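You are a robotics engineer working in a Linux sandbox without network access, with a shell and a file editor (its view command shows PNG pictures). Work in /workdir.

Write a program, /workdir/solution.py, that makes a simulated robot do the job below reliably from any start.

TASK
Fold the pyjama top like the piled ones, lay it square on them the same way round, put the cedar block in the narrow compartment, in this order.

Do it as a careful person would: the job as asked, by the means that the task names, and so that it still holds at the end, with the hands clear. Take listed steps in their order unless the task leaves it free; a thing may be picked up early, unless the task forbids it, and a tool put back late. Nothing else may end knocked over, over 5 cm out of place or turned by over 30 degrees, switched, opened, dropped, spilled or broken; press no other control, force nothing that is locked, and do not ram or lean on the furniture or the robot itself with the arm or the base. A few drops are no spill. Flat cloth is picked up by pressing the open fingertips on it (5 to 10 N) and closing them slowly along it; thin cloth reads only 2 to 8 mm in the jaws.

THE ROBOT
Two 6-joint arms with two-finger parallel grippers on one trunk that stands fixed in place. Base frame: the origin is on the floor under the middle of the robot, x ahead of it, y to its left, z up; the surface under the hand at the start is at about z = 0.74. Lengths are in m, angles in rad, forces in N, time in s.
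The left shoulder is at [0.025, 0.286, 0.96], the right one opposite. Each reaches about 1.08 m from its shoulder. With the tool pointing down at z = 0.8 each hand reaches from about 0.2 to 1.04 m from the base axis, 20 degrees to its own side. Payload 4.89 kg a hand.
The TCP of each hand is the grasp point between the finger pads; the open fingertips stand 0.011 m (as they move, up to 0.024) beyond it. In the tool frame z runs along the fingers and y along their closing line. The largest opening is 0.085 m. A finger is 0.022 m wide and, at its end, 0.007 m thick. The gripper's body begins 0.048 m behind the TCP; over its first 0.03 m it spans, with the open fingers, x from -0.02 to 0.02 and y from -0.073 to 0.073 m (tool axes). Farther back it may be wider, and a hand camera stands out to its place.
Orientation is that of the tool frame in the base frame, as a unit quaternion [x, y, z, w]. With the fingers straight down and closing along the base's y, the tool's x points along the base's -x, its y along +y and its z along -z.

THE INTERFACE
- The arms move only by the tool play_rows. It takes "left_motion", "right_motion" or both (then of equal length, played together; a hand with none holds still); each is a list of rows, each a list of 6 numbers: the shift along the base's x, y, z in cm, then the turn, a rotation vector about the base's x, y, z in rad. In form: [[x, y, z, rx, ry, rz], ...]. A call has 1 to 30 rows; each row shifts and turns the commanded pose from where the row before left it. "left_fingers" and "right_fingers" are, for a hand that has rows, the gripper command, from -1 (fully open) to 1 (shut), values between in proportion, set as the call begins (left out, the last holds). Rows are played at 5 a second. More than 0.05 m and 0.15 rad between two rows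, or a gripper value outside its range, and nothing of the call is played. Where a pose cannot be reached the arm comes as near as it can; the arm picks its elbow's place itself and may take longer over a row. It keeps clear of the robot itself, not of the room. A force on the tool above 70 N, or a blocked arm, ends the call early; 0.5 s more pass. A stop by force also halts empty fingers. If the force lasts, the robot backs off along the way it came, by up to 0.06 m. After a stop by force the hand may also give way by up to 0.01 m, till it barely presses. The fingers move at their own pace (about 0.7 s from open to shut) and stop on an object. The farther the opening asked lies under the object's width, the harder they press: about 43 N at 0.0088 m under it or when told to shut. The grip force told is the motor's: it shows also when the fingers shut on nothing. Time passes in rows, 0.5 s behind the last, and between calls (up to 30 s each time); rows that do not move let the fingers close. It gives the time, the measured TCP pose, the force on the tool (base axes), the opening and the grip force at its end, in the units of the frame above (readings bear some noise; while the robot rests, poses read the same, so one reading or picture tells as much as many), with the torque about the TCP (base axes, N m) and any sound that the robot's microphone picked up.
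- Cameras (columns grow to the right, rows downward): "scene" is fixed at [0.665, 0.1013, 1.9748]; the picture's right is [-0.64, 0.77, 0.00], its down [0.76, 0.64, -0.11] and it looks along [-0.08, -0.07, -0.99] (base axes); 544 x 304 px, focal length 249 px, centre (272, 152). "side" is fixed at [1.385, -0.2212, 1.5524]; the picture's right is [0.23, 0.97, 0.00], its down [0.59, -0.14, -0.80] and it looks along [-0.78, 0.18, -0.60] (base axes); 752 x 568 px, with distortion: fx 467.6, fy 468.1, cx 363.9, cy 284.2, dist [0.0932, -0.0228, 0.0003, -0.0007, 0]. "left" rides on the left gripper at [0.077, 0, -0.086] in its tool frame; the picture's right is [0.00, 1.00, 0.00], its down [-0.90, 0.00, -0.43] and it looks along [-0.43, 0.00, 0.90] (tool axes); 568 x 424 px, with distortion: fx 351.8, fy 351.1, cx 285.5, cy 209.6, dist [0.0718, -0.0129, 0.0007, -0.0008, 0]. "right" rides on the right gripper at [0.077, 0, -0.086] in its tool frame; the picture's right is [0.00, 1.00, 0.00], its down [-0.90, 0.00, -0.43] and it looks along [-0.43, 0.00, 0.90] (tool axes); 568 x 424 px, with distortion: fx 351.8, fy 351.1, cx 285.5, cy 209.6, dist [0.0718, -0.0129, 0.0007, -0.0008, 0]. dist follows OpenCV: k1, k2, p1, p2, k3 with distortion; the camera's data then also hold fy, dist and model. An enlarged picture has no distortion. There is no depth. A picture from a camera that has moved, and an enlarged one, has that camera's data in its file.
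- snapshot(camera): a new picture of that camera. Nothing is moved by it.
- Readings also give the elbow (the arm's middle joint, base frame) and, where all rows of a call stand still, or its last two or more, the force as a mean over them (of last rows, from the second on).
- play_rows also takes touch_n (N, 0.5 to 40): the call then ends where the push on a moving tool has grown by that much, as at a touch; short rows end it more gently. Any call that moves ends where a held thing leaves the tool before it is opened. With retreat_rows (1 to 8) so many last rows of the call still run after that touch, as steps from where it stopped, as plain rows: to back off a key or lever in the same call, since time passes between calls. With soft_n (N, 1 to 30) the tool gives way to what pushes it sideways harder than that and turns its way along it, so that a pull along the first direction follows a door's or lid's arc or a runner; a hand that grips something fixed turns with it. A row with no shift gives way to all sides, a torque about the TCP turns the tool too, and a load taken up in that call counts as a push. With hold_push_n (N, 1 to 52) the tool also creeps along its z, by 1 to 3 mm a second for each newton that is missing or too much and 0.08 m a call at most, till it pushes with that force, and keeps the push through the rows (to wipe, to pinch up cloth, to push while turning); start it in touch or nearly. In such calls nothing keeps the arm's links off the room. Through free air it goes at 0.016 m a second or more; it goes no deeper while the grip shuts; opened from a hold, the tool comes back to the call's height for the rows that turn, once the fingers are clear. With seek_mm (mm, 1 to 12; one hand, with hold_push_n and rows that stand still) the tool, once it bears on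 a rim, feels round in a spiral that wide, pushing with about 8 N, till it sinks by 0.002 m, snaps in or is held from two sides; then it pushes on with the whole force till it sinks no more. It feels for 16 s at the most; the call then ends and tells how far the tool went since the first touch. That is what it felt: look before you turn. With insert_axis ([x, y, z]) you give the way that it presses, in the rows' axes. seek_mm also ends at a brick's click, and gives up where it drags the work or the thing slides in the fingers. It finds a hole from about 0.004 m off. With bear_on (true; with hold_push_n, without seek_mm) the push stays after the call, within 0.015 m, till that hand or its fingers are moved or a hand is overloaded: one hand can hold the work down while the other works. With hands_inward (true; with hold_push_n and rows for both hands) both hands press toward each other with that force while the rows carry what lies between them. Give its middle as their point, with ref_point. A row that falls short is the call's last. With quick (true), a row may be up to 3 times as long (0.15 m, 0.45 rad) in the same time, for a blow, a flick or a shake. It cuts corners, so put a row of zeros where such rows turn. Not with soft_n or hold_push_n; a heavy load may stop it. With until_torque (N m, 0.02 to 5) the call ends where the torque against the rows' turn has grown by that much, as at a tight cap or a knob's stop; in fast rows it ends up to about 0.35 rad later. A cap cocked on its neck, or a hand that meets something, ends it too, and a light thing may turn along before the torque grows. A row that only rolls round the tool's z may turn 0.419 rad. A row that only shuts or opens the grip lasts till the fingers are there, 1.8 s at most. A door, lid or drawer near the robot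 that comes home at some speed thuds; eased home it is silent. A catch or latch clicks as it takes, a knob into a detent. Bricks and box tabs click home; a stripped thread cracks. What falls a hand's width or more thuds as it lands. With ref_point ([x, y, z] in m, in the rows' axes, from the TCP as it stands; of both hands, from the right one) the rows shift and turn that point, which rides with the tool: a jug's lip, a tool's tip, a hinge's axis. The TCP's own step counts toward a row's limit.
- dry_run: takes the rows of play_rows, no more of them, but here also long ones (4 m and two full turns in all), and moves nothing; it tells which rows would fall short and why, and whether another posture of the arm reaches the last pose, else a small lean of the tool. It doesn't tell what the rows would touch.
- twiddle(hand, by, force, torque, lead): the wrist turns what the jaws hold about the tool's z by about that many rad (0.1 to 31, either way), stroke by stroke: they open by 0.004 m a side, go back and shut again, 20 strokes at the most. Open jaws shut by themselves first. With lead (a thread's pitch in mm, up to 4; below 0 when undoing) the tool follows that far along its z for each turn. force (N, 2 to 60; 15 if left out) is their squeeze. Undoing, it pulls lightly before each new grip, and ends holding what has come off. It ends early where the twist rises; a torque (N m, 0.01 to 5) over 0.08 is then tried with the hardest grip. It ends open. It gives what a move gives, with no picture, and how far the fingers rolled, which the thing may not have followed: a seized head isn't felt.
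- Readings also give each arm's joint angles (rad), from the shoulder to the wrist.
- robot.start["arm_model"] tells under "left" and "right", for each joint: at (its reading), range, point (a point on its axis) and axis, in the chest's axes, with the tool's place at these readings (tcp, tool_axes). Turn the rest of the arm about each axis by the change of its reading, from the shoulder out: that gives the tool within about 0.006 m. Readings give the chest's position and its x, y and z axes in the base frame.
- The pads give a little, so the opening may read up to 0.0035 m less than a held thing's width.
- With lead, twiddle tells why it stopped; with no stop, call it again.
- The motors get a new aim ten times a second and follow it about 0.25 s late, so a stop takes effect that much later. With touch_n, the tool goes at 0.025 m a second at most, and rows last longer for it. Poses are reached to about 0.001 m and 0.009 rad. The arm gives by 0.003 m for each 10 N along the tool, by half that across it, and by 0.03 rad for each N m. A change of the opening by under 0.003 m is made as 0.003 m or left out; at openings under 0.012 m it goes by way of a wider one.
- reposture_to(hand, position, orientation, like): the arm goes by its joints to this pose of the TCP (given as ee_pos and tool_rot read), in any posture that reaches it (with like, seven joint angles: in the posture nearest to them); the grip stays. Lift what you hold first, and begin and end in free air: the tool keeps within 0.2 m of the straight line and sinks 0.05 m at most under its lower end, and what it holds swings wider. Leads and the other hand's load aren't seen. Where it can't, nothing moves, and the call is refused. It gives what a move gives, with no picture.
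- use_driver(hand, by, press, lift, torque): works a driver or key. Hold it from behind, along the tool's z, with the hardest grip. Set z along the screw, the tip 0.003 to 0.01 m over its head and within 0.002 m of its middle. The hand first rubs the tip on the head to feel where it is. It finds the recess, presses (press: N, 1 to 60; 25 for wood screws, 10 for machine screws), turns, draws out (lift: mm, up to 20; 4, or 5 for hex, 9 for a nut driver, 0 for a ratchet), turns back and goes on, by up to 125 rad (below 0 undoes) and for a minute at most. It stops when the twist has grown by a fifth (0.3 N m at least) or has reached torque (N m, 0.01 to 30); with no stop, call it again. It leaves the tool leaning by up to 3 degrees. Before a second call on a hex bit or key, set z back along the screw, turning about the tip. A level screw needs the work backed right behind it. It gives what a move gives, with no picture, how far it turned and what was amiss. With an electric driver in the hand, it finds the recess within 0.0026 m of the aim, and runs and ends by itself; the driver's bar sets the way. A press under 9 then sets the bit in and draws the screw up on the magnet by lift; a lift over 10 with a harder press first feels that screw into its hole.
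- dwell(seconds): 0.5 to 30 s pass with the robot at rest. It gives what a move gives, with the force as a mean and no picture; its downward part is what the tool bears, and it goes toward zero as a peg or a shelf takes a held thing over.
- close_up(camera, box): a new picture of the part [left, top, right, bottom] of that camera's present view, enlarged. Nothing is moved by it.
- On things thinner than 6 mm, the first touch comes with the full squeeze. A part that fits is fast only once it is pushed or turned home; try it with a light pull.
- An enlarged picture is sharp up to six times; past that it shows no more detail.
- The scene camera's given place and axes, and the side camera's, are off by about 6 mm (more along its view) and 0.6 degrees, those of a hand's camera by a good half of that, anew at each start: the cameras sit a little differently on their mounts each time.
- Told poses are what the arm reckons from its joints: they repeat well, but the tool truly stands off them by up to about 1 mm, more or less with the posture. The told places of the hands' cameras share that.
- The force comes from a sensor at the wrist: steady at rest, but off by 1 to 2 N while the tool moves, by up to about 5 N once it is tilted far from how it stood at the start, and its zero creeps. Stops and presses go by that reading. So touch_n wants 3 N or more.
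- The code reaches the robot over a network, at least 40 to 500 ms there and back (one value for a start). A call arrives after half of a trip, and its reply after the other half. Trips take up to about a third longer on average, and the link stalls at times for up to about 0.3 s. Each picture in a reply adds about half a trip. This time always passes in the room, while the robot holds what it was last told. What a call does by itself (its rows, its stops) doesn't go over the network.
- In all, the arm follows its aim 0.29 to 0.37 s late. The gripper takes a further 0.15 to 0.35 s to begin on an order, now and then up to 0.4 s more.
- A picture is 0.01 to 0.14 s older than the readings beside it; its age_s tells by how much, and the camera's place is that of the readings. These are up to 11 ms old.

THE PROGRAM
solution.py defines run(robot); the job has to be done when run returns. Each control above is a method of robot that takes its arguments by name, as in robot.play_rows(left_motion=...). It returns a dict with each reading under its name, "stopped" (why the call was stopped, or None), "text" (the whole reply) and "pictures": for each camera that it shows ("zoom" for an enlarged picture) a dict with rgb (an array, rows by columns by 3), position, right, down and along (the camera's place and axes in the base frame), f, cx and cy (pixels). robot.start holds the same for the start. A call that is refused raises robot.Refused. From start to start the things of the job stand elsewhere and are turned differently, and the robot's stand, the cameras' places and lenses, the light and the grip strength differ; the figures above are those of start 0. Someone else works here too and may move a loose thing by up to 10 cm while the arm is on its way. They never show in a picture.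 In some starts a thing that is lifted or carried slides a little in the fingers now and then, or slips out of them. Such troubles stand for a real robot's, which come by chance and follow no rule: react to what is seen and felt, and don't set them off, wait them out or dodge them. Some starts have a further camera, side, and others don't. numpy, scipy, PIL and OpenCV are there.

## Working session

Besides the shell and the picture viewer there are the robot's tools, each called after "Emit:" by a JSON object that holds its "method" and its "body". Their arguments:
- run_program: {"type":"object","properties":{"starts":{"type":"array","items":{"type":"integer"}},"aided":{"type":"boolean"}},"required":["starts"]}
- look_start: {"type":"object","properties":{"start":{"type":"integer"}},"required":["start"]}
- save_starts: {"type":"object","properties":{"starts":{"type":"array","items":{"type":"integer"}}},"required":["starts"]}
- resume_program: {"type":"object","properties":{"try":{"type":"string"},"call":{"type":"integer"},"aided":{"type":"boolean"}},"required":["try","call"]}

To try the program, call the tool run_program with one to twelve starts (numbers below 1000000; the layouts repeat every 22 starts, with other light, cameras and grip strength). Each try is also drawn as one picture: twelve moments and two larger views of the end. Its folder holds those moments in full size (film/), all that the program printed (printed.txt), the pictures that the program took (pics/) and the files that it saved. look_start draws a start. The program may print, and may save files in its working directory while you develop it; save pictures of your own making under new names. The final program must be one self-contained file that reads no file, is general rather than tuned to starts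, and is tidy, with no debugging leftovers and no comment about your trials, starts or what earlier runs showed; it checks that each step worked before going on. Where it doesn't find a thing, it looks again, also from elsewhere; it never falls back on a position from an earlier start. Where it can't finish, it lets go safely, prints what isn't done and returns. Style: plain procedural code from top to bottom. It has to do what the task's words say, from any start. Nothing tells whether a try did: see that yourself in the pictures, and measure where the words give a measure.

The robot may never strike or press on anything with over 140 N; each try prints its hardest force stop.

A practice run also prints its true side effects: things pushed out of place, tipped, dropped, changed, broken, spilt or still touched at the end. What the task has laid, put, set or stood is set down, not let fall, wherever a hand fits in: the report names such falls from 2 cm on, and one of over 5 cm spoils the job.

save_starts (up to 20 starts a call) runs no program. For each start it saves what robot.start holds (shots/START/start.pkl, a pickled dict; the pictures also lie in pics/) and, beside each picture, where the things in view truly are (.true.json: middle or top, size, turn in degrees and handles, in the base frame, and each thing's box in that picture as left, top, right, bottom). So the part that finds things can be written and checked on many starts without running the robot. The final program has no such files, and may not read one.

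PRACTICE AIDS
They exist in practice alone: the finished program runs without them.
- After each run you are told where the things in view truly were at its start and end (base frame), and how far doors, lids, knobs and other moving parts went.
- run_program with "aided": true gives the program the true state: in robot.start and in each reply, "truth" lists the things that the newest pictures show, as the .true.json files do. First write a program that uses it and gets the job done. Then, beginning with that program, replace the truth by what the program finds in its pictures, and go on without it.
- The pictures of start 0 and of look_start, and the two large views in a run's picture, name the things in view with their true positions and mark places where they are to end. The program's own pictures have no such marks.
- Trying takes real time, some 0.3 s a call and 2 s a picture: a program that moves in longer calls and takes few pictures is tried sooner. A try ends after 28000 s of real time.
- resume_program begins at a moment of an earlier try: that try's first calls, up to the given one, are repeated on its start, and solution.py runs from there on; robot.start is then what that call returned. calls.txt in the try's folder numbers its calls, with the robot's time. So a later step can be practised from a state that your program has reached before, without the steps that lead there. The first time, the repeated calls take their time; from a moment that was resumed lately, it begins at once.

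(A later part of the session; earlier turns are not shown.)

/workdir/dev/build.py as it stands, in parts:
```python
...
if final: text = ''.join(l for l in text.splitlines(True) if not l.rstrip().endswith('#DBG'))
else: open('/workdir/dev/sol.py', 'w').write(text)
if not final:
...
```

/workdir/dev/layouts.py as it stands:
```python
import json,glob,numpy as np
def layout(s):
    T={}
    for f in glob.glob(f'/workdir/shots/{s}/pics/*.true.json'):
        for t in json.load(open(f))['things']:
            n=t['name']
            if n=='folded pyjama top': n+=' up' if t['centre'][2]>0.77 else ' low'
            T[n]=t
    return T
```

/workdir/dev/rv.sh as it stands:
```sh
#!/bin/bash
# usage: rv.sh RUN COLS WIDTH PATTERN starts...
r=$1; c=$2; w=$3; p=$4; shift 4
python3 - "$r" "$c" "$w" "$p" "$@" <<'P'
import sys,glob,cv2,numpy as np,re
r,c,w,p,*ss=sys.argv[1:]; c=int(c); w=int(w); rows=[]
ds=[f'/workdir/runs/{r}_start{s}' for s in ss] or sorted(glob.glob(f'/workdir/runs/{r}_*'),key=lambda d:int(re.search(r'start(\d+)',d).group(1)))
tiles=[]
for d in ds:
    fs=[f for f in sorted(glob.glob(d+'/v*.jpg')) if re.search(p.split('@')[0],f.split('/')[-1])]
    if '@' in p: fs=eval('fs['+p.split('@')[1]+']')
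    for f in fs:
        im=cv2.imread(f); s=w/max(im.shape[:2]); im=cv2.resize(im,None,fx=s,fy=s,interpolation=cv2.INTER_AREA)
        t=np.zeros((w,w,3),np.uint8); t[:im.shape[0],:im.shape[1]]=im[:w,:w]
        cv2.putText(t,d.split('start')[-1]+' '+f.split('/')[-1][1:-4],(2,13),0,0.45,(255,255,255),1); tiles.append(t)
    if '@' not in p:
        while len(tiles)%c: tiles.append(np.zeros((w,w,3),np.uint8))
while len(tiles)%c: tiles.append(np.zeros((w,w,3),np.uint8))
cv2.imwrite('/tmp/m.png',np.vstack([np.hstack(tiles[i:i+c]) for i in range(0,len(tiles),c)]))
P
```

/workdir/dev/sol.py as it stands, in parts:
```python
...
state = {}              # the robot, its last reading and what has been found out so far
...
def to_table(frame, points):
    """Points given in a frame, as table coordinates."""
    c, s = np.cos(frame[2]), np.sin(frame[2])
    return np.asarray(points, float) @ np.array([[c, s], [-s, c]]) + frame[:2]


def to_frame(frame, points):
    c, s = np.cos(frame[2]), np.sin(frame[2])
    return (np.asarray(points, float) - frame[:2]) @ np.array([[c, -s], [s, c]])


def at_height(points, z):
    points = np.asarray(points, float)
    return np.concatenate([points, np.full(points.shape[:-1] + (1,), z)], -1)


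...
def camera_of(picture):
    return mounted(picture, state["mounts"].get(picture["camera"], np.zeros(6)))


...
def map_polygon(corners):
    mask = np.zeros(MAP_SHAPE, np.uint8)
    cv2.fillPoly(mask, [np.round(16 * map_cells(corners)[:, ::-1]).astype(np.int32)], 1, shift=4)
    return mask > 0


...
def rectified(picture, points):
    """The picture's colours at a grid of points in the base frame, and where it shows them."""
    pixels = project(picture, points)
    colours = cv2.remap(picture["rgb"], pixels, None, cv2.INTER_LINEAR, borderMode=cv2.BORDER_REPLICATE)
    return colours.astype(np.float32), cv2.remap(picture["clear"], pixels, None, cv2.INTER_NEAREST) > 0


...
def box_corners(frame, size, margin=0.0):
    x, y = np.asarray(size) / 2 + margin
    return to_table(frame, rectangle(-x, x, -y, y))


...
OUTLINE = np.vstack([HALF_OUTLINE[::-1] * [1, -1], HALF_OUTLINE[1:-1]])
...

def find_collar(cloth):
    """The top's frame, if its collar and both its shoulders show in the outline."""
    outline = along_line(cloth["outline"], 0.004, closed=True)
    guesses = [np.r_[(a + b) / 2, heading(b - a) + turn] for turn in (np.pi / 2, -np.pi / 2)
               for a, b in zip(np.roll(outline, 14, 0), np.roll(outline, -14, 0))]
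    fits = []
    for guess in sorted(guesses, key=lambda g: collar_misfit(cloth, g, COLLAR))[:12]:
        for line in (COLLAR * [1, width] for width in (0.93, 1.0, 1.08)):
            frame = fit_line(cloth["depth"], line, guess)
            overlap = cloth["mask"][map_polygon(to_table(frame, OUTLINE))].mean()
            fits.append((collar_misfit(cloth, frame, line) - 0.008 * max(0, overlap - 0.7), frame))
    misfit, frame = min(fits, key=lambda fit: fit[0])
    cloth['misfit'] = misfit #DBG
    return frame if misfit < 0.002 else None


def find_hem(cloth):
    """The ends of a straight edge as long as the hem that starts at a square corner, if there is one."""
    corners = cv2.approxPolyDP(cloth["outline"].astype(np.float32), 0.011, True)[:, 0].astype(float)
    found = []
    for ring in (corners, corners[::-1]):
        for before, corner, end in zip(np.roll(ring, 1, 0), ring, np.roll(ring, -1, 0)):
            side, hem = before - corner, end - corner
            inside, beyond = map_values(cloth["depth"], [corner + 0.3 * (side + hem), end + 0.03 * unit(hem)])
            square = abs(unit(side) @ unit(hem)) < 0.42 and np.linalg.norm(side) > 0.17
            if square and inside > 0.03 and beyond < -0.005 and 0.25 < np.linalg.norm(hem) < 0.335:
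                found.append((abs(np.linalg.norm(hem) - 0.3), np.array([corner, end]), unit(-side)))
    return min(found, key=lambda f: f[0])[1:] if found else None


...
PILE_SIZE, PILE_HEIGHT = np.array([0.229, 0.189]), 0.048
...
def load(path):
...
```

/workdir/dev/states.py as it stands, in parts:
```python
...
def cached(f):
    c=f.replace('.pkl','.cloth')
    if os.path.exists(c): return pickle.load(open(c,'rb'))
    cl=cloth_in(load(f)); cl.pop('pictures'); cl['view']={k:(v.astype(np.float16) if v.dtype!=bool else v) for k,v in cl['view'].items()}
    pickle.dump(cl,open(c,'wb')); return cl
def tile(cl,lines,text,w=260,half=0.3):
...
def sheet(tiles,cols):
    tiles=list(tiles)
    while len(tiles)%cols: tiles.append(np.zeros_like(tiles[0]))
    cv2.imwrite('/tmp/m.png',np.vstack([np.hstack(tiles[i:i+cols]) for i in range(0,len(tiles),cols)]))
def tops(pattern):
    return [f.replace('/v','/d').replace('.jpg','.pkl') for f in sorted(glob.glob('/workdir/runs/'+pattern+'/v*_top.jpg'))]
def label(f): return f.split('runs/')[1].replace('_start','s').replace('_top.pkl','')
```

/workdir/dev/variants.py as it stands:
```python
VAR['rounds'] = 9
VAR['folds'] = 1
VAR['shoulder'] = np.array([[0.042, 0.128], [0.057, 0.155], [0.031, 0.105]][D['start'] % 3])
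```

View /tmp/m.png

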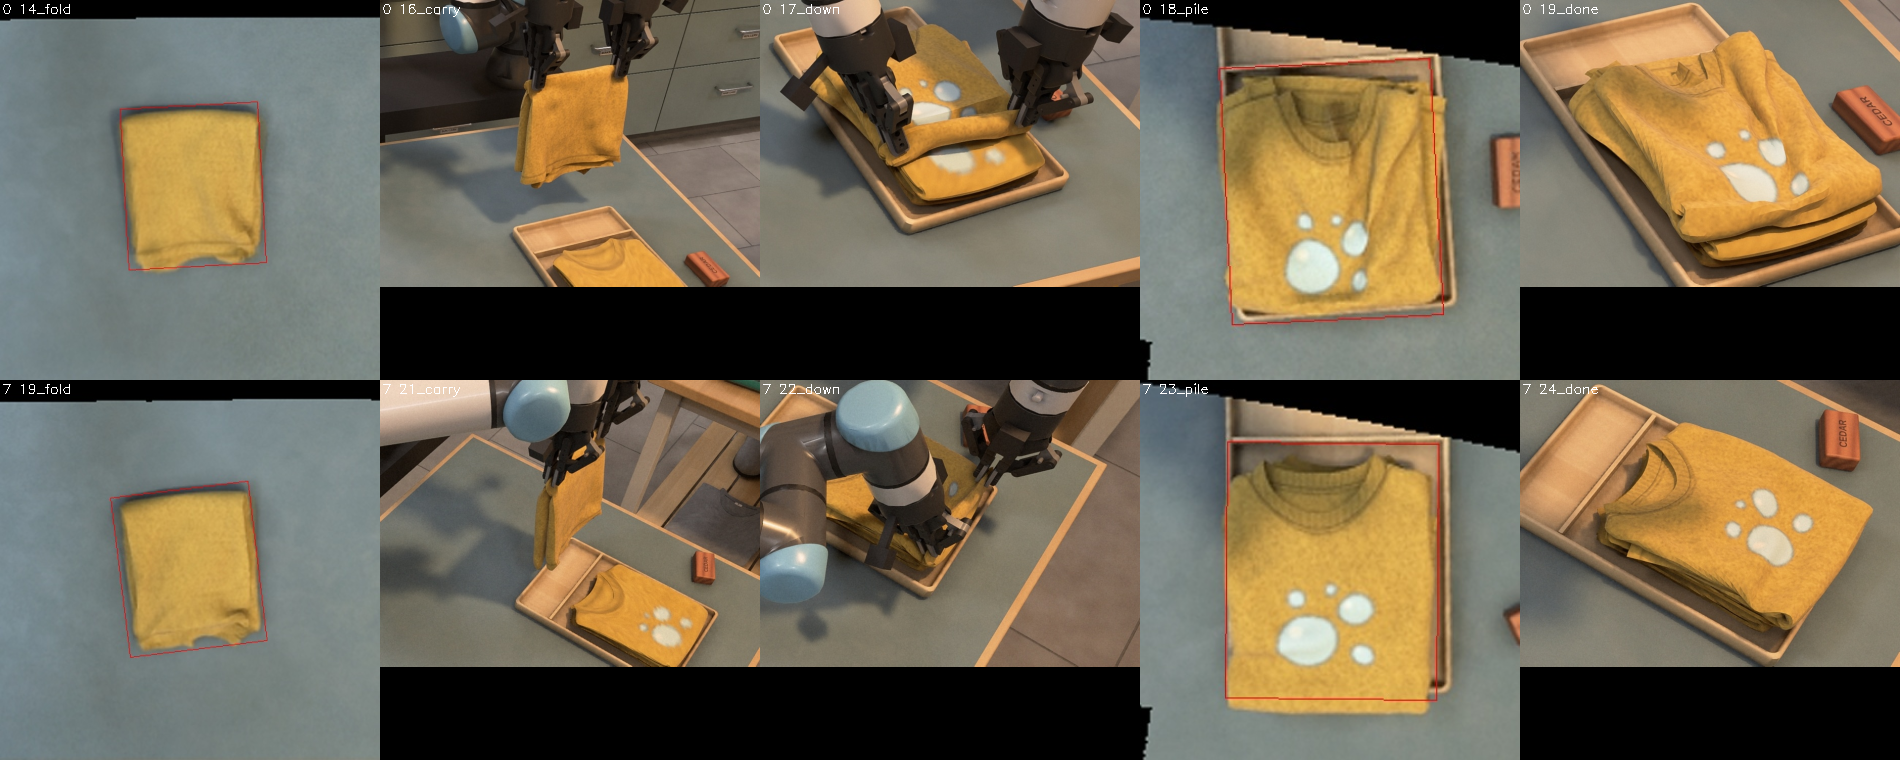

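```bash
cd /workdir; python3 - <<'E'
import glob,re
for f in sorted(glob.glob('runs/015_*/log.txt')):
    L=open(f).read().splitlines(); op=''; out=[]
    for i,l in enumerate(L):
        m=re.match(r'\[\s*\d+\s+([\d.]+)\] (.*)',l)
        if not m: continue
        t,x=float(m.group(1)),m.group(2)
        for k,n in (('drawing','one'),('between','ends'),('shoulders:','SH'),('its hem','hem'),('straight','slv'),('a side','side'),('hem up','hemup'),('packet','lay')):
            if k in x and not x.startswith('once'): op=n; break
        if x.startswith('pressed'): tp=t
        if x.startswith('pinched'):
            nxt=[y for y in L[i+1:i+4] if 'left the tool' in y or 'hold no' in y]
            out.append('%s %s %.0fs%s'%(op,'/'.join(re.findall(r' w([\d.]+)',x)),t-tp,' LOST' if nxt else ''))
    print(f.split('/')[1][4:],' | '.join(out))
E
grep -n -B1 -A3 "left the tool" runs/015_start12/calls.txt | cut -c1-400 | head -30
```

```text
start0 one 4.0 2s | one 4.4 6s | ends 4.4/6.0 6s | SH 2.8/2.0 2s | side 3.2/2.8 6s | side 2.4/2.8 4s | hemup 4.0/2.0 6s | lay 6.4/6.4 2s | lay 3.6 6s
start1 one 1.3 6s | one 4.5 6s | one 4.5 6s | ends 5.3/5.5 6s | one 4.5 6s | ends 3.5/2.7 6s | one 5.3 6s | ends 5.5/4.5 6s | SH 3.5/2.5 6s
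start11 one 2.7 6s | one 3.9 6s | ends 3.5/3.9 6s | SH 3.9/5.5 6s | SH 2.7/5.1 6s LOST | one 5.1 6s | ends 3.1/4.3 2s | SH 5.9/3.9 6s LOST | one 7.0 6s
start12 one 4.0 3s | one 4.0 6s | ends 3.2/2.4 6s | SH 2.8/6.0 6s LOST | SH 2.8/2.0 3s | hem 3.2/2.4 2s
start15 one 5.1 6s LOST | one 6.5 6s | one 6.1 6s | ends 3.6/6.1 6s | SH 2.9/5.5 6s | SH 2.9/4.0 6s | one 3.6 3s | ends 6.8/5.1 6s | SH 3.6/4.0 3s
start2 one 4.4 6s | one 4.0 3s | ends 3.6/6.4 6s | SH 4.8/2.8 6s | slv 2.4 2s | SH 4.4/2.4 6s | slv 3.2 2s | SH 5.2/4.8 6s | slv 4.4 6s
start3 one 0.0 6s LOST | one 4.8 3s | one 4.8 6s | one 5.9 6s | one 4.5 6s | ends 2.8/4.5 6s | one 5.3 6s | ends 1.7/5.6 3s
start4 one 4.4 3s | one 4.8 6s | one 3.6 6s | ends 4.8/3.6 6s | SH 2.8/2.8 2s | side 3.6/2.0 6s | side 5.2/1.6 6s | hemup 2.8/0.0 2s LOST
start5 one 3.5 6s | one 6.2 6s | one 2.3 6s | ends 4.3/3.9 2s | one 4.3 3s | ends 5.9/4.3 6s | SH 5.1/1.6 6s LOST | one 2.7 6s | one 5.5 6s
start7 one 3.6 3s | one 4.3 6s | one 4.3 3s | ends 4.8/3.6 6s | SH 2.8/3.6 6s | SH 4.1/2.8 6s | side 3.2/2.0 6s | side 4.1/2.4 6s | hemup 2.0/2.4 2s | lay 5.6/6.0 2s
start8 one 6.4 6s | one 2.8 2s | ends 4.0/4.4 6s | one 3.6 3s | ends 4.0/4.0 3s | SH 4.4/4.0 6s | SH 1.2/4.0 6s | SH 3.6/3.6 6s | SH 0.8/2.4 2s LOST
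start9 one 5.9 6s | one 4.3 6s | ends 6.9/4.3 6s | hem 1.7/6.9 6s | SH 2.3/3.3 3s | hem 4.0/4.3 6s | slv 2.6 6s | slv 5.0 6s | SH 2.6/2.3 2s
```

```bash
cd /workdir; dev/rv.sh 015 6 320 '_hang|_laid' 0 4 2 9 12 15; grep -h -E "taut|body" runs/015_start{0,4,7,2,9,12,15}/log.txt | cut -c1-200
```

```text
[ 780 108.5] taut 0.5090053155340759 [0.004, 0.0044]
[ 843 119.1] body [ 0.1064  0.2085  0.3785 -0.2085] cuffs [ 0.0981  0.2111  0.107  -0.2443] skew 0.003655323040505143 cover 0.5463189001670307
[ 934 133.4] taut 0.29060126087066024 [0.0028, 0.002]
[1007 145.2] body [ 0.4334  0.1485  0.4179 -0.1456] cuffs [ 0.1363  0.2292  0.1104 -0.2346] skew 0.10447328904537789 cover 1.0
[ 873 145.2] taut 0.5190521950543029 [0.0048, 0.0032]
[ 946 156.1] body [ 0.126   0.2212  0.3932 -0.2203] cuffs [ 0.1154  0.2248  0.0786 -0.2609] skew 0.07850767375830392 cover 0.6016207872395163
[1062 173.1] taut 0.3380304165527694 [0.0024, 0.0024]
[1140 187.1] body [ 0.4364  0.1401  0.4256 -0.1401] cuffs [ 0.1426  0.2246  0.1041 -0.2485] skew 0.06381044633763994 cover 1.0
[ 503  82.8] body [0.3668 0.1515 0.309  0.0473] cuffs [ 0.185   0.129   0.0052 -0.1468] skew 0.454395248196902 cover 0.4854796629742098
[ 824 133.3] taut 0.5013524065042373 [0.0043, 0.0036]
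[ 901 142.9] body [ 0.1158  0.2081  0.3756 -0.2081] cuffs [ 0.0981  0.2203  0.1163 -0.2492] skew -0.0009304689453659698 cover 0.5462887526263882
[1023 160.9] taut 0.344408971732596 [0.0024, 0.0028]
[1081 170.9] body [ 0.2863  0.1503  0.2244 -0.1503] cuffs [ 0.1135  0.213   0.0551 -0.2225] skew 0.061677020813707406 cover 0.615226777241055
[1202 189.7] taut 0.3381717291993094 [0.0036, 0.0024]
[1260 200.9] body [ 0.4316  0.153   0.4017 -0.153 ] cuffs [ 0.1146  0.2382  0.0976 -0.2326] skew 0.00783164467058528 cover 1.0
[ 716 119.3] taut 0.5250089725831675 [0.0036, 0.0044]
[ 813 131.3] body [ 0.4064  0.1996  0.1624 -0.2135] cuffs [ 0.094   0.2564  0.1447 -0.2279] skew -0.06945266331894207 cover 0.6446234946213517
[ 935 153.0] taut 0.23760505883611044 [0.004, 0.0024]
[1009 166.8] body [ 0.431   0.1535  0.4154 -0.1535] cuffs [ 0.0812  0.1857  0.1426 -0.1989] skew 0.04351893974084531 cover 1.0
[1096 187.4] body [ 0.4377  0.1535  0.4206 -0.1535] cuffs [ 0.1001  0.1862  0.1454 -0.2076] skew 0.04178736659638105 cover 1.0
[1239 209.4] taut 0.2270753837189221 [0.0036, 0.0024]
[1312 223.6] body [ 0.4399  0.1508  0.4196 -0.1508] cuffs [ 0.0957  0.1869  0.1013 -0.2417] skew 0.037325272288458056 cover 1.0
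[1400 242.5] body [ 0.443   0.1521  0.4229 -0.1521] cuffs [ 0.0941  0.184   0.1022 -0.248 ] skew 0.041762545159091946 cover 1.0
[1536 265.3] taut 0.2291129814290871 [0.0028, 0.0024]
[1614 279.3] body [ 0.438   0.1508  0.4159 -0.1508] cuffs [ 0.0881  0.1889  0.1057 -0.1912] skew 0.013066908648907027 cover 1.0
[ 758 136.6] taut 0.4773106829449848 [0.0056, 0.004]
[ 962 174.6] taut 0.3090557803385241 [0.002, 0.0026]
[1069 196.7] body [ 0.3928  0.1505  0.4464 -0.1458] cuffs [ 0.0664  0.1595  0.1079 -0.2474] skew 0.1285160196325008 cover 0.9660053023176259
[1163 215.9] taut 0.29169640908491906 [0.0023, 0.0033]
[1349 255.0] taut 0.2832011057541119 [0.0036, 0.0026]
[1425 274.0] body [ 0.445   0.1502  0.4288 -0.1502] cuffs [ 0.1088  0.1895  0.1108 -0.194 ] skew 0.1012732226226869 cover 1.0
[1529 298.0] body [ 0.441   0.1507  0.426  -0.1489] cuffs [ 0.1197  0.1995  0.1303 -0.2119] skew 0.09521401737528201 cover 1.0
[1668 321.8] body [ 0.4395  0.1501  0.4228 -0.1501] cuffs [ 0.1184  0.197   0.1168 -0.2347] skew 0.1006122296038976 cover 1.0
[1748 339.9] taut 0.2814717476429004 [0.0026, 0.0023]
[ 698 112.7] taut 0.5013708152171472 [0.0032, 0.0024]
[ 795 124.0] body [ 0.4205  0.1982  0.104  -0.1982] cuffs [ 0.0968  0.2541  0.0927 -0.2037] skew -0.06990265034930454 cover 0.624074945459212
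[ 943 149.7] body [ 0.4488  0.0125  0.446  -0.0047] cuffs [ 0.1762  0.2082  0.0029 -0.1552] skew 0.2494467504647817 cover 0.6783451677367235
[1055 167.9] taut 0.292251613925516 [0.0028, 0.002]
[1222 197.4] taut 0.3041157009705609 [0.0028, 0.0024]
[ 839 132.0] taut 0.497447344356566 [0.0036, 0.0047]
[ 903 142.7] body [ 0.1677  0.122   0.3484 -0.1958] cuffs [ 0.0795  0.2021  0.1097 -0.2343] skew -0.022680366513257555 cover 0.569851835945888
[1018 160.4] taut 0.29049834284517256 [0.0029, 0.0021]
[1078 172.0] body [ 0.4227  0.1506  0.4109 -0.1506] cuffs [ 0.1139  0.1832  0.1058 -0.2418] skew 0.19003120553067943 cover 1.0
[1231 191.8] taut 0.28810313069769394 [0.0029, 0.004]
[1588 251.8] taut 0.5002860936110525 [0.0036, 0.0032]
[1677 261.0] body [ 0.4125  0.2044  0.1429 -0.2136] cuffs [ 0.0884  0.2562  0.1266 -0.221 ] skew -0.08971485452159422 cover 0.6285419443608375
[1777 276.6] taut 0.28151680335345075 [0.0032, 0.0032]
```

View /tmp/m.png

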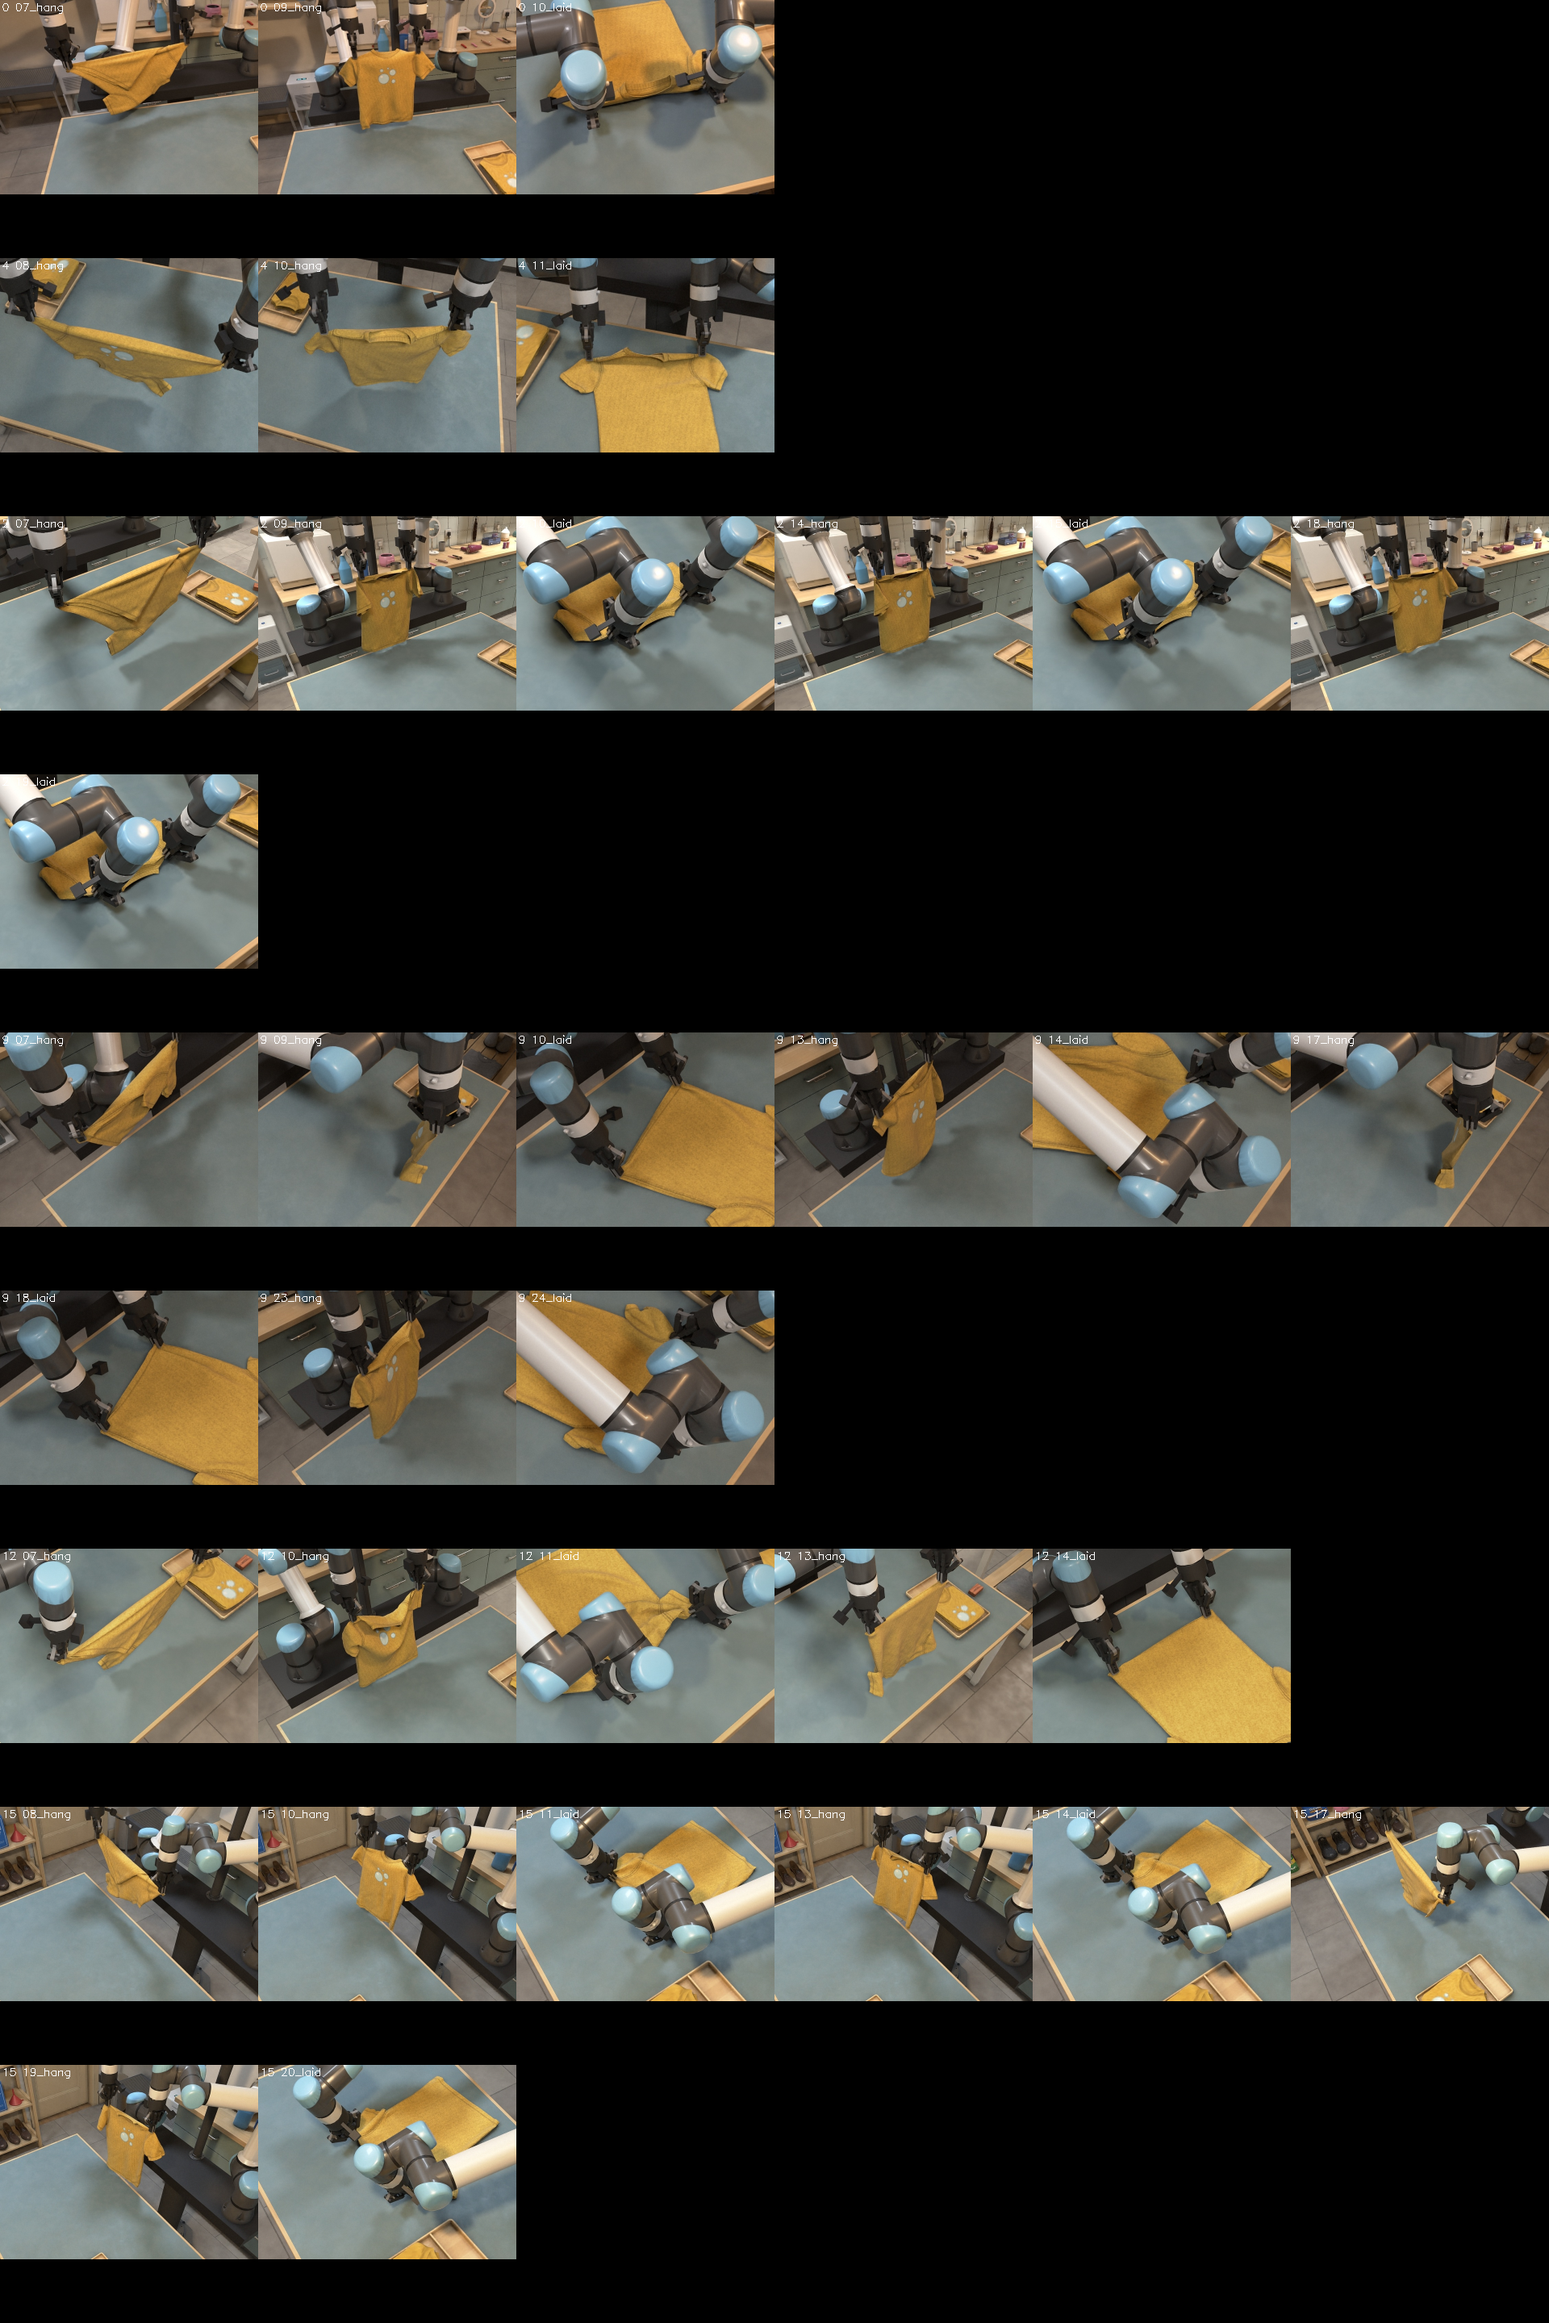

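```bash
cd /workdir; tail -5 runs/015_start12/calls.txt | cut -c1-600; grep -h "on pile" runs/015_start{0,7}/log.txt | cut -c1-600; grep -h "top:" runs/015_start{1,8,15}/log.txt | cut -c1-70 | paste - - - | head -10; grep -h -E "block|set " runs/015_start{0,9}/log.txt | cut -c1-150
```

```text
98 205.9 s play_rows
99 207.0 s play_rows
100 208.1 s play_rows
101 209.2 s play_rows
102 210.3 s play_rows
[1798 275.7] on pile [{'centre': [0.783, 0.323, 0.799], 'corners': [[0.877, 0.233, 0.8], [0.868, 0.422, 0.794], [0.687, 0.431, 0.787], [0.691, 0.213, 0.773]], 'top_z': 0.832, 'own_corners': [[0.674, 0.247, 0.798], [0.683, 0.402, 0.795], [0.75, 0.297, 0.793], [0.761, 0.35, 0.803]], 'lies_open': 0.29, 'neck': [0.694, 0.32, 0.811]}]
[1861 310.1] on pile [{'centre': [0.795, 0.279, 0.8], 'corners': [[0.888, 0.191, 0.809], [0.891, 0.364, 0.815], [0.681, 0.366, 0.796], [0.684, 0.192, 0.793]], 'top_z': 0.822, 'own_corners': [[0.706, 0.233, 0.795], [0.713, 0.317, 0.796], [0.754, 0.24, 0.797], [0.778, 0.303, 0.798]], 'lies_open': 0.28, 'neck': [0.679, 0.271, 0.789]}]
[  45  30.2] top: 0.241 long, 0.027 m2, collar 6.6 {'top_z': 0.864, 'l	[ 208  67.4] top: 0.253 long, 0.029 m2, collar 4.9 {'top_z': 0.856, 'l	[ 539 104.7] top: 0.381 long, 0.042 m2, collar 6.5 {'top_z': 0.789, 'l
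[ 743 141.6] top: 0.464 long, 0.070 m2, collar 4.8 {'top_z': 0.78, 'li	[1033 176.5] top: 0.488 long, 0.083 m2, collar 5.3 {'top_z': 0.761, 'l	[1233 214.3] top: 0.513 long, 0.060 m2, collar 3.6 {'top_z': 0.775, 'l
[1421 247.4] top: 0.503 long, 0.087 m2, collar 2.7 {'top_z': 0.773, 'l	[1592 281.4] top: 0.502 long, 0.046 m2, collar 4.1 {'top_z': 0.783, 'l	[1792 315.4] top: 0.501 long, 0.086 m2, collar 1.4 {'top_z': 0.773, 'l
[  43  31.4] top: 0.240 long, 0.026 m2, collar 5.6 {'top_z': 0.864, 'l	[ 267  66.2] top: 0.362 long, 0.047 m2, collar 3.3 {'top_z': 0.792, 'l	[ 558  99.5] top: 0.473 long, 0.064 m2, collar 3.5 {'top_z': 0.781, 'l
[ 825 136.8] top: 0.507 long, 0.094 m2, collar 2.8 {'top_z': 0.776, 'l	[1027 173.3] top: 0.490 long, 0.052 m2, collar 5.4 {'top_z': 0.775, 'l	[1302 205.5] top: 0.513 long, 0.095 m2, collar 1.2 {'top_z': 0.774, 'l
[1501 241.1] top: 0.448 long, 0.116 m2, collar 0.6 {'top_z': 0.768, 'l	[1688 276.6] top: 0.477 long, 0.124 m2, collar -0.6 {'top_z': 0.771, '	[1869 310.4] top: 0.485 long, 0.128 m2, collar -0.5 {'top_z': 0.771, '
[  44  22.3] top: 0.238 long, 0.027 m2, collar 6.3 {'top_z': 0.864, 'l	[ 156  47.2] top: 0.245 long, 0.028 m2, collar 5.4 {'top_z': 0.858, 'l	[ 493  79.1] top: 0.433 long, 0.054 m2, collar 3.3 {'top_z': 0.8, 'lie
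[ 694 111.7] top: 0.462 long, 0.048 m2, collar 4.1 {'top_z': 0.795, 'l	[ 903 142.7] top: 0.484 long, 0.083 m2, collar 1.0 {'top_z': 0.776, 'l	[1078 172.0] top: 0.508 long, 0.135 m2, collar 0.2 {'top_z': 0.777, 'l
[1322 204.3] top: 0.502 long, 0.135 m2, collar 2.2 {'top_z': 0.776, 'l	[1454 232.7] top: 0.496 long, 0.060 m2, collar 4.5 {'top_z': 0.783, 'l	[1677 261.0] top: 0.515 long, 0.102 m2, collar 0.9 {'top_z': 0.767, 'l
[   8   5.1] {'table': (array([ 0.597 , -0.015 , -1.5708]), array([1.214, 0.77 ])), 'tray': (array([0.7429, 0.3314, 0.0726]), array([0.3425, 0.2281]))
[1805 280.8] block [0.759 0.507 0.   ] [0.07  0.038]
[1810 284.3] block [0.7585 0.5076 0.0588] [0.0707 0.0417]
[1829 298.9] block [0.751 0.507 0.   ] [0.07  0.038]
[1834 302.4] block [0.7507 0.5069 0.0435] [0.0706 0.0411]
[1842 309.5] block l z147.0 w70.4 F[-0.5, -0.8, -0.3]
[1852 315.9] set True l z19.9 w70.4 F[0.2, -0.7, 1.5]
[1852 315.9] the cedar block came to rest too high
[1859 320.3] block [ 0.623   0.326  -1.5708] [0.072 0.042]
[  11   6.5] {'table': (array([ 0.596 , -0.117 , -1.5708]), array([1.202, 0.764])), 'tray': (array([ 0.7491,  0.2315, -0.0726]), array([0.3447, 0.2294
[1807 355.3] block [ 0.7222  0.4223 -0.5517] [0.0708 0.0388]
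[1811 358.8] block [ 0.7213  0.4235 -0.5633] [0.0715 0.0428]
[1816 363.5] once more: a finger met something beside the cedar block
[1827 372.1] block [ 0.681   0.4586 -0.5404] [0.0703 0.0384]
[1831 376.5] block [ 0.6803  0.459  -0.5543] [0.0714 0.0431]
[1842 385.8] block l z147.8 w70.0 F[-0.9, 0.0, -1.0]
[1850 391.9] set True l z20.5 w70.0 F[-0.8, -0.1, 0.2]
[1850 391.9] the cedar block came to rest too high
[1855 397.3] block [0.6302 0.2472 1.4659] [0.0729 0.0419]
```

```bash
cd /workdir; cat > /tmp/t6.py <<'E'
import sys; sys.path.insert(0,'/workdir/dev')
from states import *
from layouts import layout
tiles=[]
for s in (0,3,4,8):
    f=sorted(glob.glob(f'/workdir/runs/015_start{s}/d*_tray.pkl'))[0]
    p=load(f)[0]; T=layout(s); P=T['folded pyjama top up']; fr=np.r_[P['centre'][:2],np.radians(P['yaw']-90)]
    g=np.stack(np.meshgrid(np.arange(-0.22,0.16,0.0008),np.arange(-0.14,0.14,0.0008),indexing='ij'),-1)
    im,_=rectified(p,at_height(to_table(fr,g),0.782)); im=im.astype(np.uint8)[:,:,::-1].copy()
    for name,col in (('folded pyjama top up',(0,0,255)),('folded pyjama top low',(255,0,0))):
        Q=T[name]; c=to_frame(fr,box_corners(np.r_[Q['centre'][:2],np.radians(Q['yaw']-90)],PILE_SIZE))
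        cv2.polylines(im,[np.round((c-[-0.22,-0.14])/0.0008)[:,::-1].astype(np.int32)],True,col,1)
    tiles.append(im); print(s,to_frame(fr,camera_of(p)[0][:2]),camera_of(p)[0][2])
sheet(tiles,4)
E
python3 /tmp/t6.py
```

```text
0 [-0.0832  0.0166] 1.258038972321787
3 [-0.0832  0.0133] 1.2582493454844377
4 [0.002  0.0081] 1.259933848665597
8 [0.0011 0.0185] 1.2605288829277486
```

View /tmp/m.png

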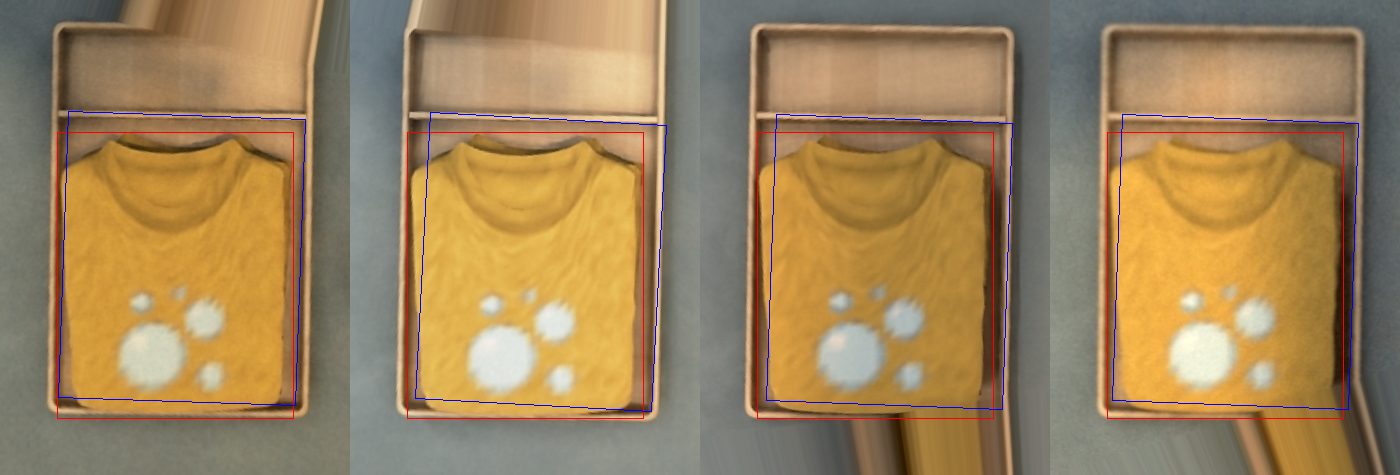

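```bash
cd /workdir; cat > /tmp/t7.py <<'E'
import sys; sys.path.insert(0,'/workdir/dev')
from states import *
import sol
state['reading']={'time':0}
src=open('/workdir/dev/sol.py').read()
a=src.index('def find_collar'); b=src.index('def find_hem')
exec(src[a:b].replace('return frame if misfit < 0.002 else None','return frame'),sol.__dict__)
res=[]
for f in tops('015*')+tops('006*'):
    cl=cached(f); cl['view']={k:(x.astype(np.float32) if x.dtype!=bool else x) for k,x in cl['view'].items()}
    c=sol.find_collar(cl); ov=cl["mask"][map_polygon(to_table(c, OUTLINE))]; 
    inside=ov.sum()/cl['mask'].sum()
    if 0.0011<cl['misfit']<0.0036:
        res.append((cl['misfit'],tile(cl,[to_table(c,OUTLINE)],'%s\n%.1f ov%.2f in%.2f A%.3f'%(label(f),cl['misfit']*1000,ov.mean(),inside,cl['area']),w=230)))
res.sort(key=lambda r:r[0]); sheet([r[1] for r in res],8)
E
python3 /tmp/t7.py
```

```text
(no output)
```

View /tmp/m.png

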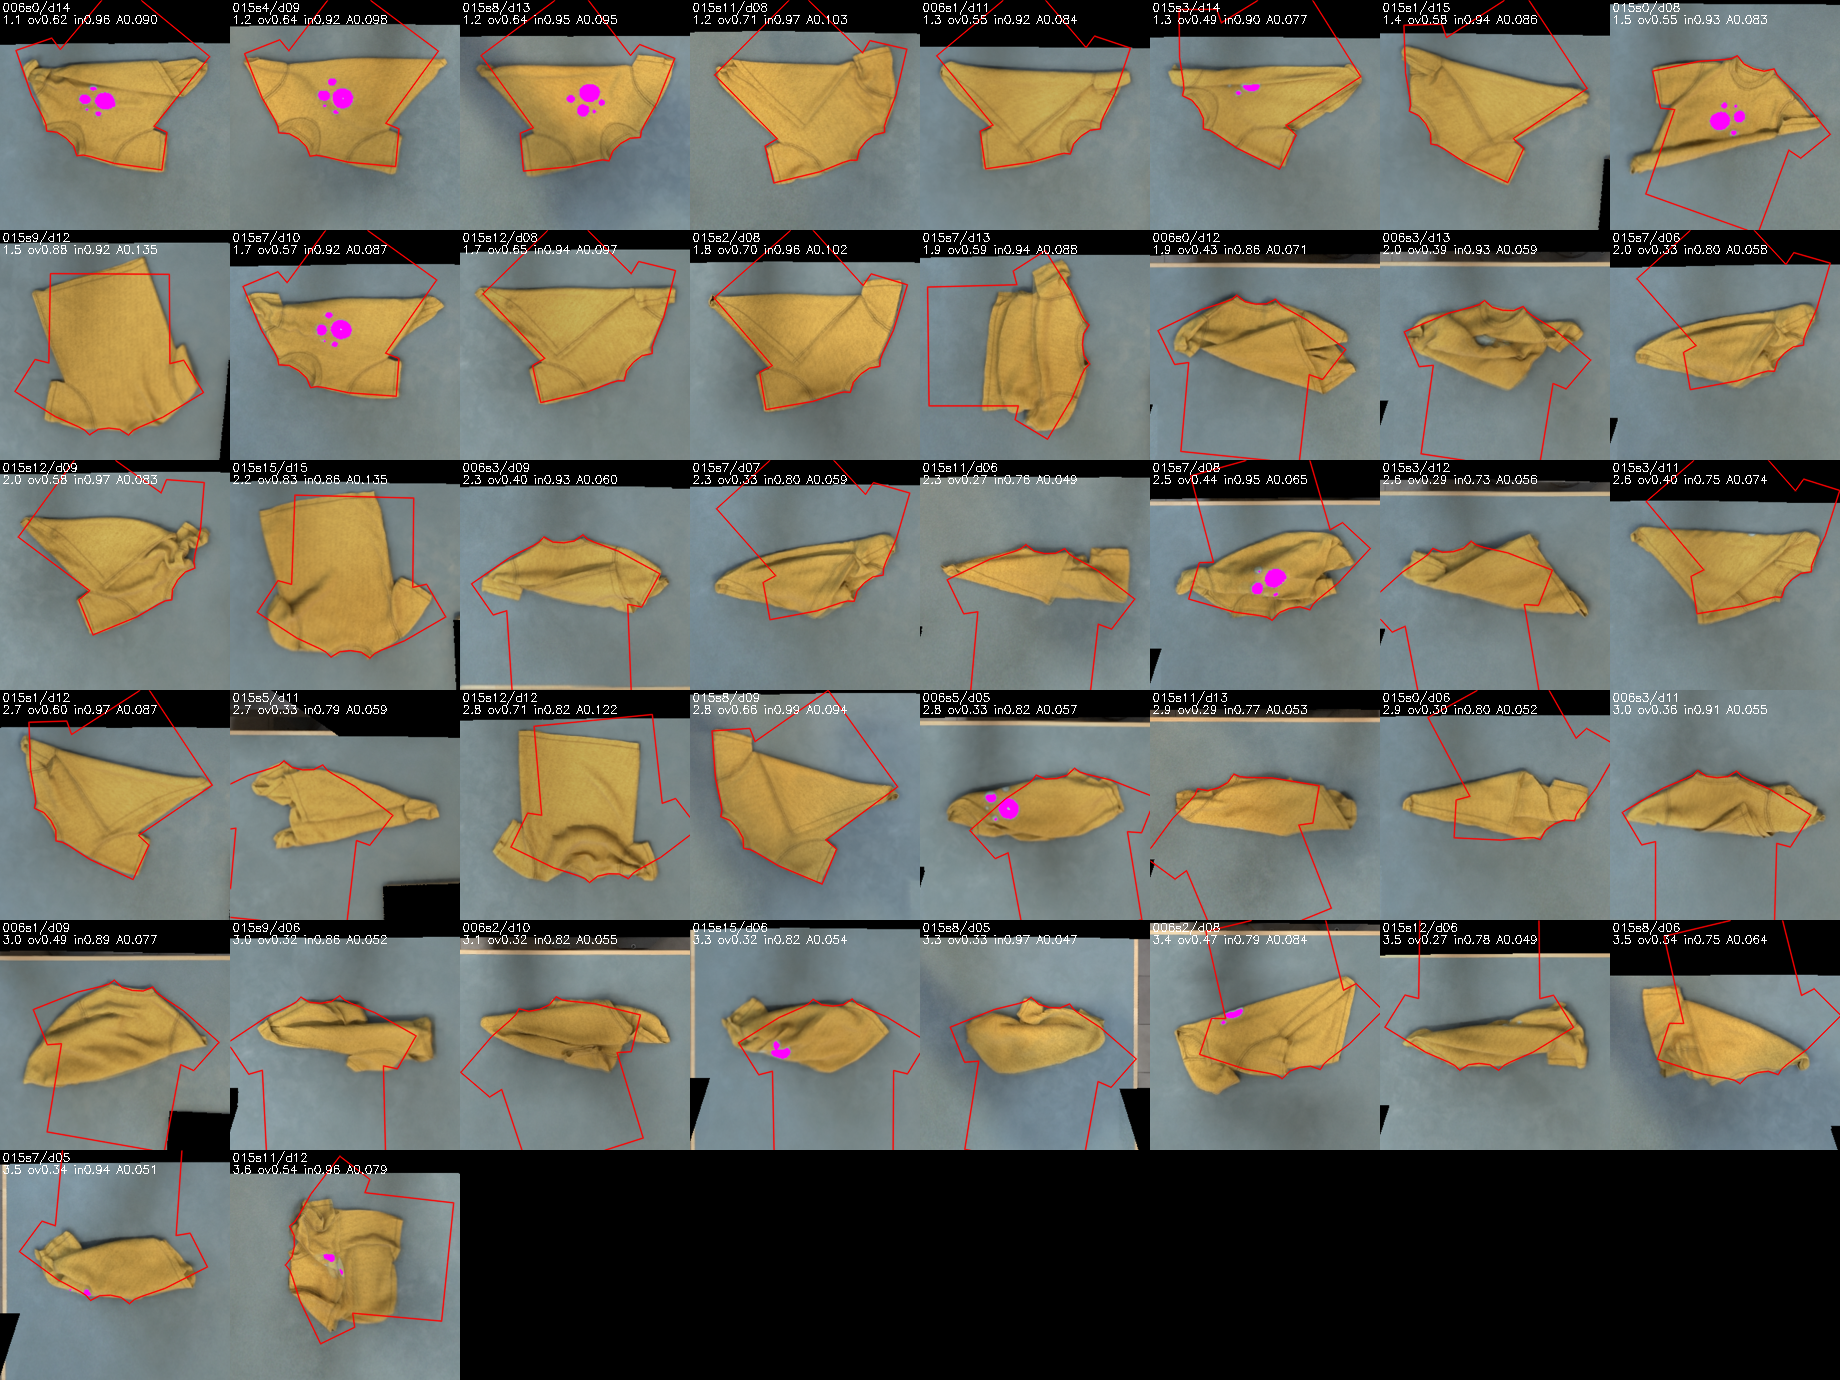

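```bash
cd /workdir; for s in 0 4 7; do grep -A1 -h -E "fold look|widths|packet \[|landed" runs/015_start$s/log.txt | grep -v -E "folding|^--|fit" | cut -c1-170; echo; done; dev/rv.sh 015 6 320 '_fold|16_top' 7 0
```

```text
[1116 162.2] landed l z9.5 w2.8 F[0.6, 0.0, 1.0] r z8.7 w2.8 F[1.6, -0.3, -0.2]
[1143 171.9] fold look [ 0.0035 -0.0014] -0.10691679754538486 {'top_z': 0.775, 'lies_open': 0.7}
[1143 171.9] widths [[0.0841 0.0879 0.0894 0.0912 0.0932 0.0945 0.0954 0.0942 0.0912 0.0876 0.0837 0.0804]]
[1236 186.2] landed l z12.1 w2.0 F[-0.7, 0.5, 0.9] r z12.2 w2.8 F[-1.1, -0.4, -0.8]
[1266 193.8] fold look [0.0008 0.0007] -0.09488728391288959 {'top_z': 0.774, 'lies_open': 0.51}
[1266 193.8] widths [[0.0847 0.0879 0.0901 0.091  0.0927 0.094  0.0948 0.0936 0.0905 0.0846 0.0805 0.0794]
 [0.0881 0.0893 0.0909 0.092  0.0918 0.0917 0.0925 0.0923 0.0925 0.0921 0.0906 0.088 ]]
[1388 212.5] landed l z19.4 w3.2 F[0.4, -1.4, 0.9] r z19.7 w2.0 F[0.1, 0.2, 1.2]
[1413 219.1] fold look [-0.0069 -0.004 ] 0.07606562544582207 {'top_z': 0.778, 'lies_open': 0.26}
[1413 219.1] packet [[0.0897 0.0922 0.0947 0.096  0.0974]
 [0.0857 0.087  0.0885 0.0898 0.0888]] 0.2195374686127733

[1279 206.3] landed l z9.0 w3.2 F[-0.5, 0.0, 0.6] r z9.1 w2.0 F[0.8, -1.1, -1.7]
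[1306 212.0] fold look [ 0.0012 -0.0008] -0.07416110763358802 {'top_z': 0.778, 'lies_open': 0.72}
[1306 212.0] widths [[0.0869 0.0893 0.09   0.0899 0.092  0.0928 0.0931 0.0922 0.0908 0.089  0.0858 0.086 ]]
[1404 228.8] landed l z12.0 w4.8 F[-0.4, -1.3, 0.8] r z11.3 w1.6 F[-1.6, 0.2, 0.8]
[1430 234.8] fold look [0.0004 0.0002] -0.07222447912953756 {'top_z': 0.778, 'lies_open': 0.52}
[1430 234.8] widths [[0.0894 0.0923 0.0928 0.0925 0.0929 0.0941 0.094  0.0922 0.0906 0.0875 0.0836 0.0831]
 [0.0883 0.0895 0.0892 0.0898 0.0893 0.0886 0.0892 0.0897 0.0892 0.0893 0.0889 0.088 ]]

[1359 217.8] landed l z8.6 w3.2 F[-0.3, -1.1, 0.3] r z8.6 w2.0 F[-0.3, 1.0, 0.4]
[1385 227.2] fold look [-0.0001  0.0049] -0.07367304554586385 {'top_z': 0.769, 'lies_open': 0.69}
[1385 227.2] widths [[0.0805 0.0811 0.08   0.081  0.0816 0.0811 0.0808 0.0792 0.0775 0.0759 0.0734 0.071 ]]
[1477 243.6] landed l z12.0 w2.0 F[0.1, 1.8, 2.1] r z12.5 w2.4 F[0.3, 0.1, -0.4]
[1501 249.4] fold look [-0.0004  0.0008] -0.06038382567424039 {'top_z': 0.772, 'lies_open': 0.48}
[1501 249.4] widths [[0.0821 0.0829 0.0821 0.0815 0.0815 0.0814 0.0801 0.0795 0.0779 0.0751 0.0735 0.0718]
 [0.0829 0.0886 0.0916 0.0939 0.0939 0.0937 0.0943 0.0943 0.0936 0.0929 0.0916 0.0893]]
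[1575 263.4] landed l z19.6 w2.0 F[-1.2, -2.0, 0.0] r z18.5 w2.4 F[-2.0, 1.4, 1.3]
[1602 269.8] fold look [-0.0018 -0.0031] 0.0028934062952972184 {'top_z': 0.78, 'lies_open': 0.25}
[1602 269.8] packet [[0.087  0.0859 0.0868 0.0865 0.0851]
 [0.0849 0.0872 0.09   0.0905 0.0911]] 0.2138544724360939
```

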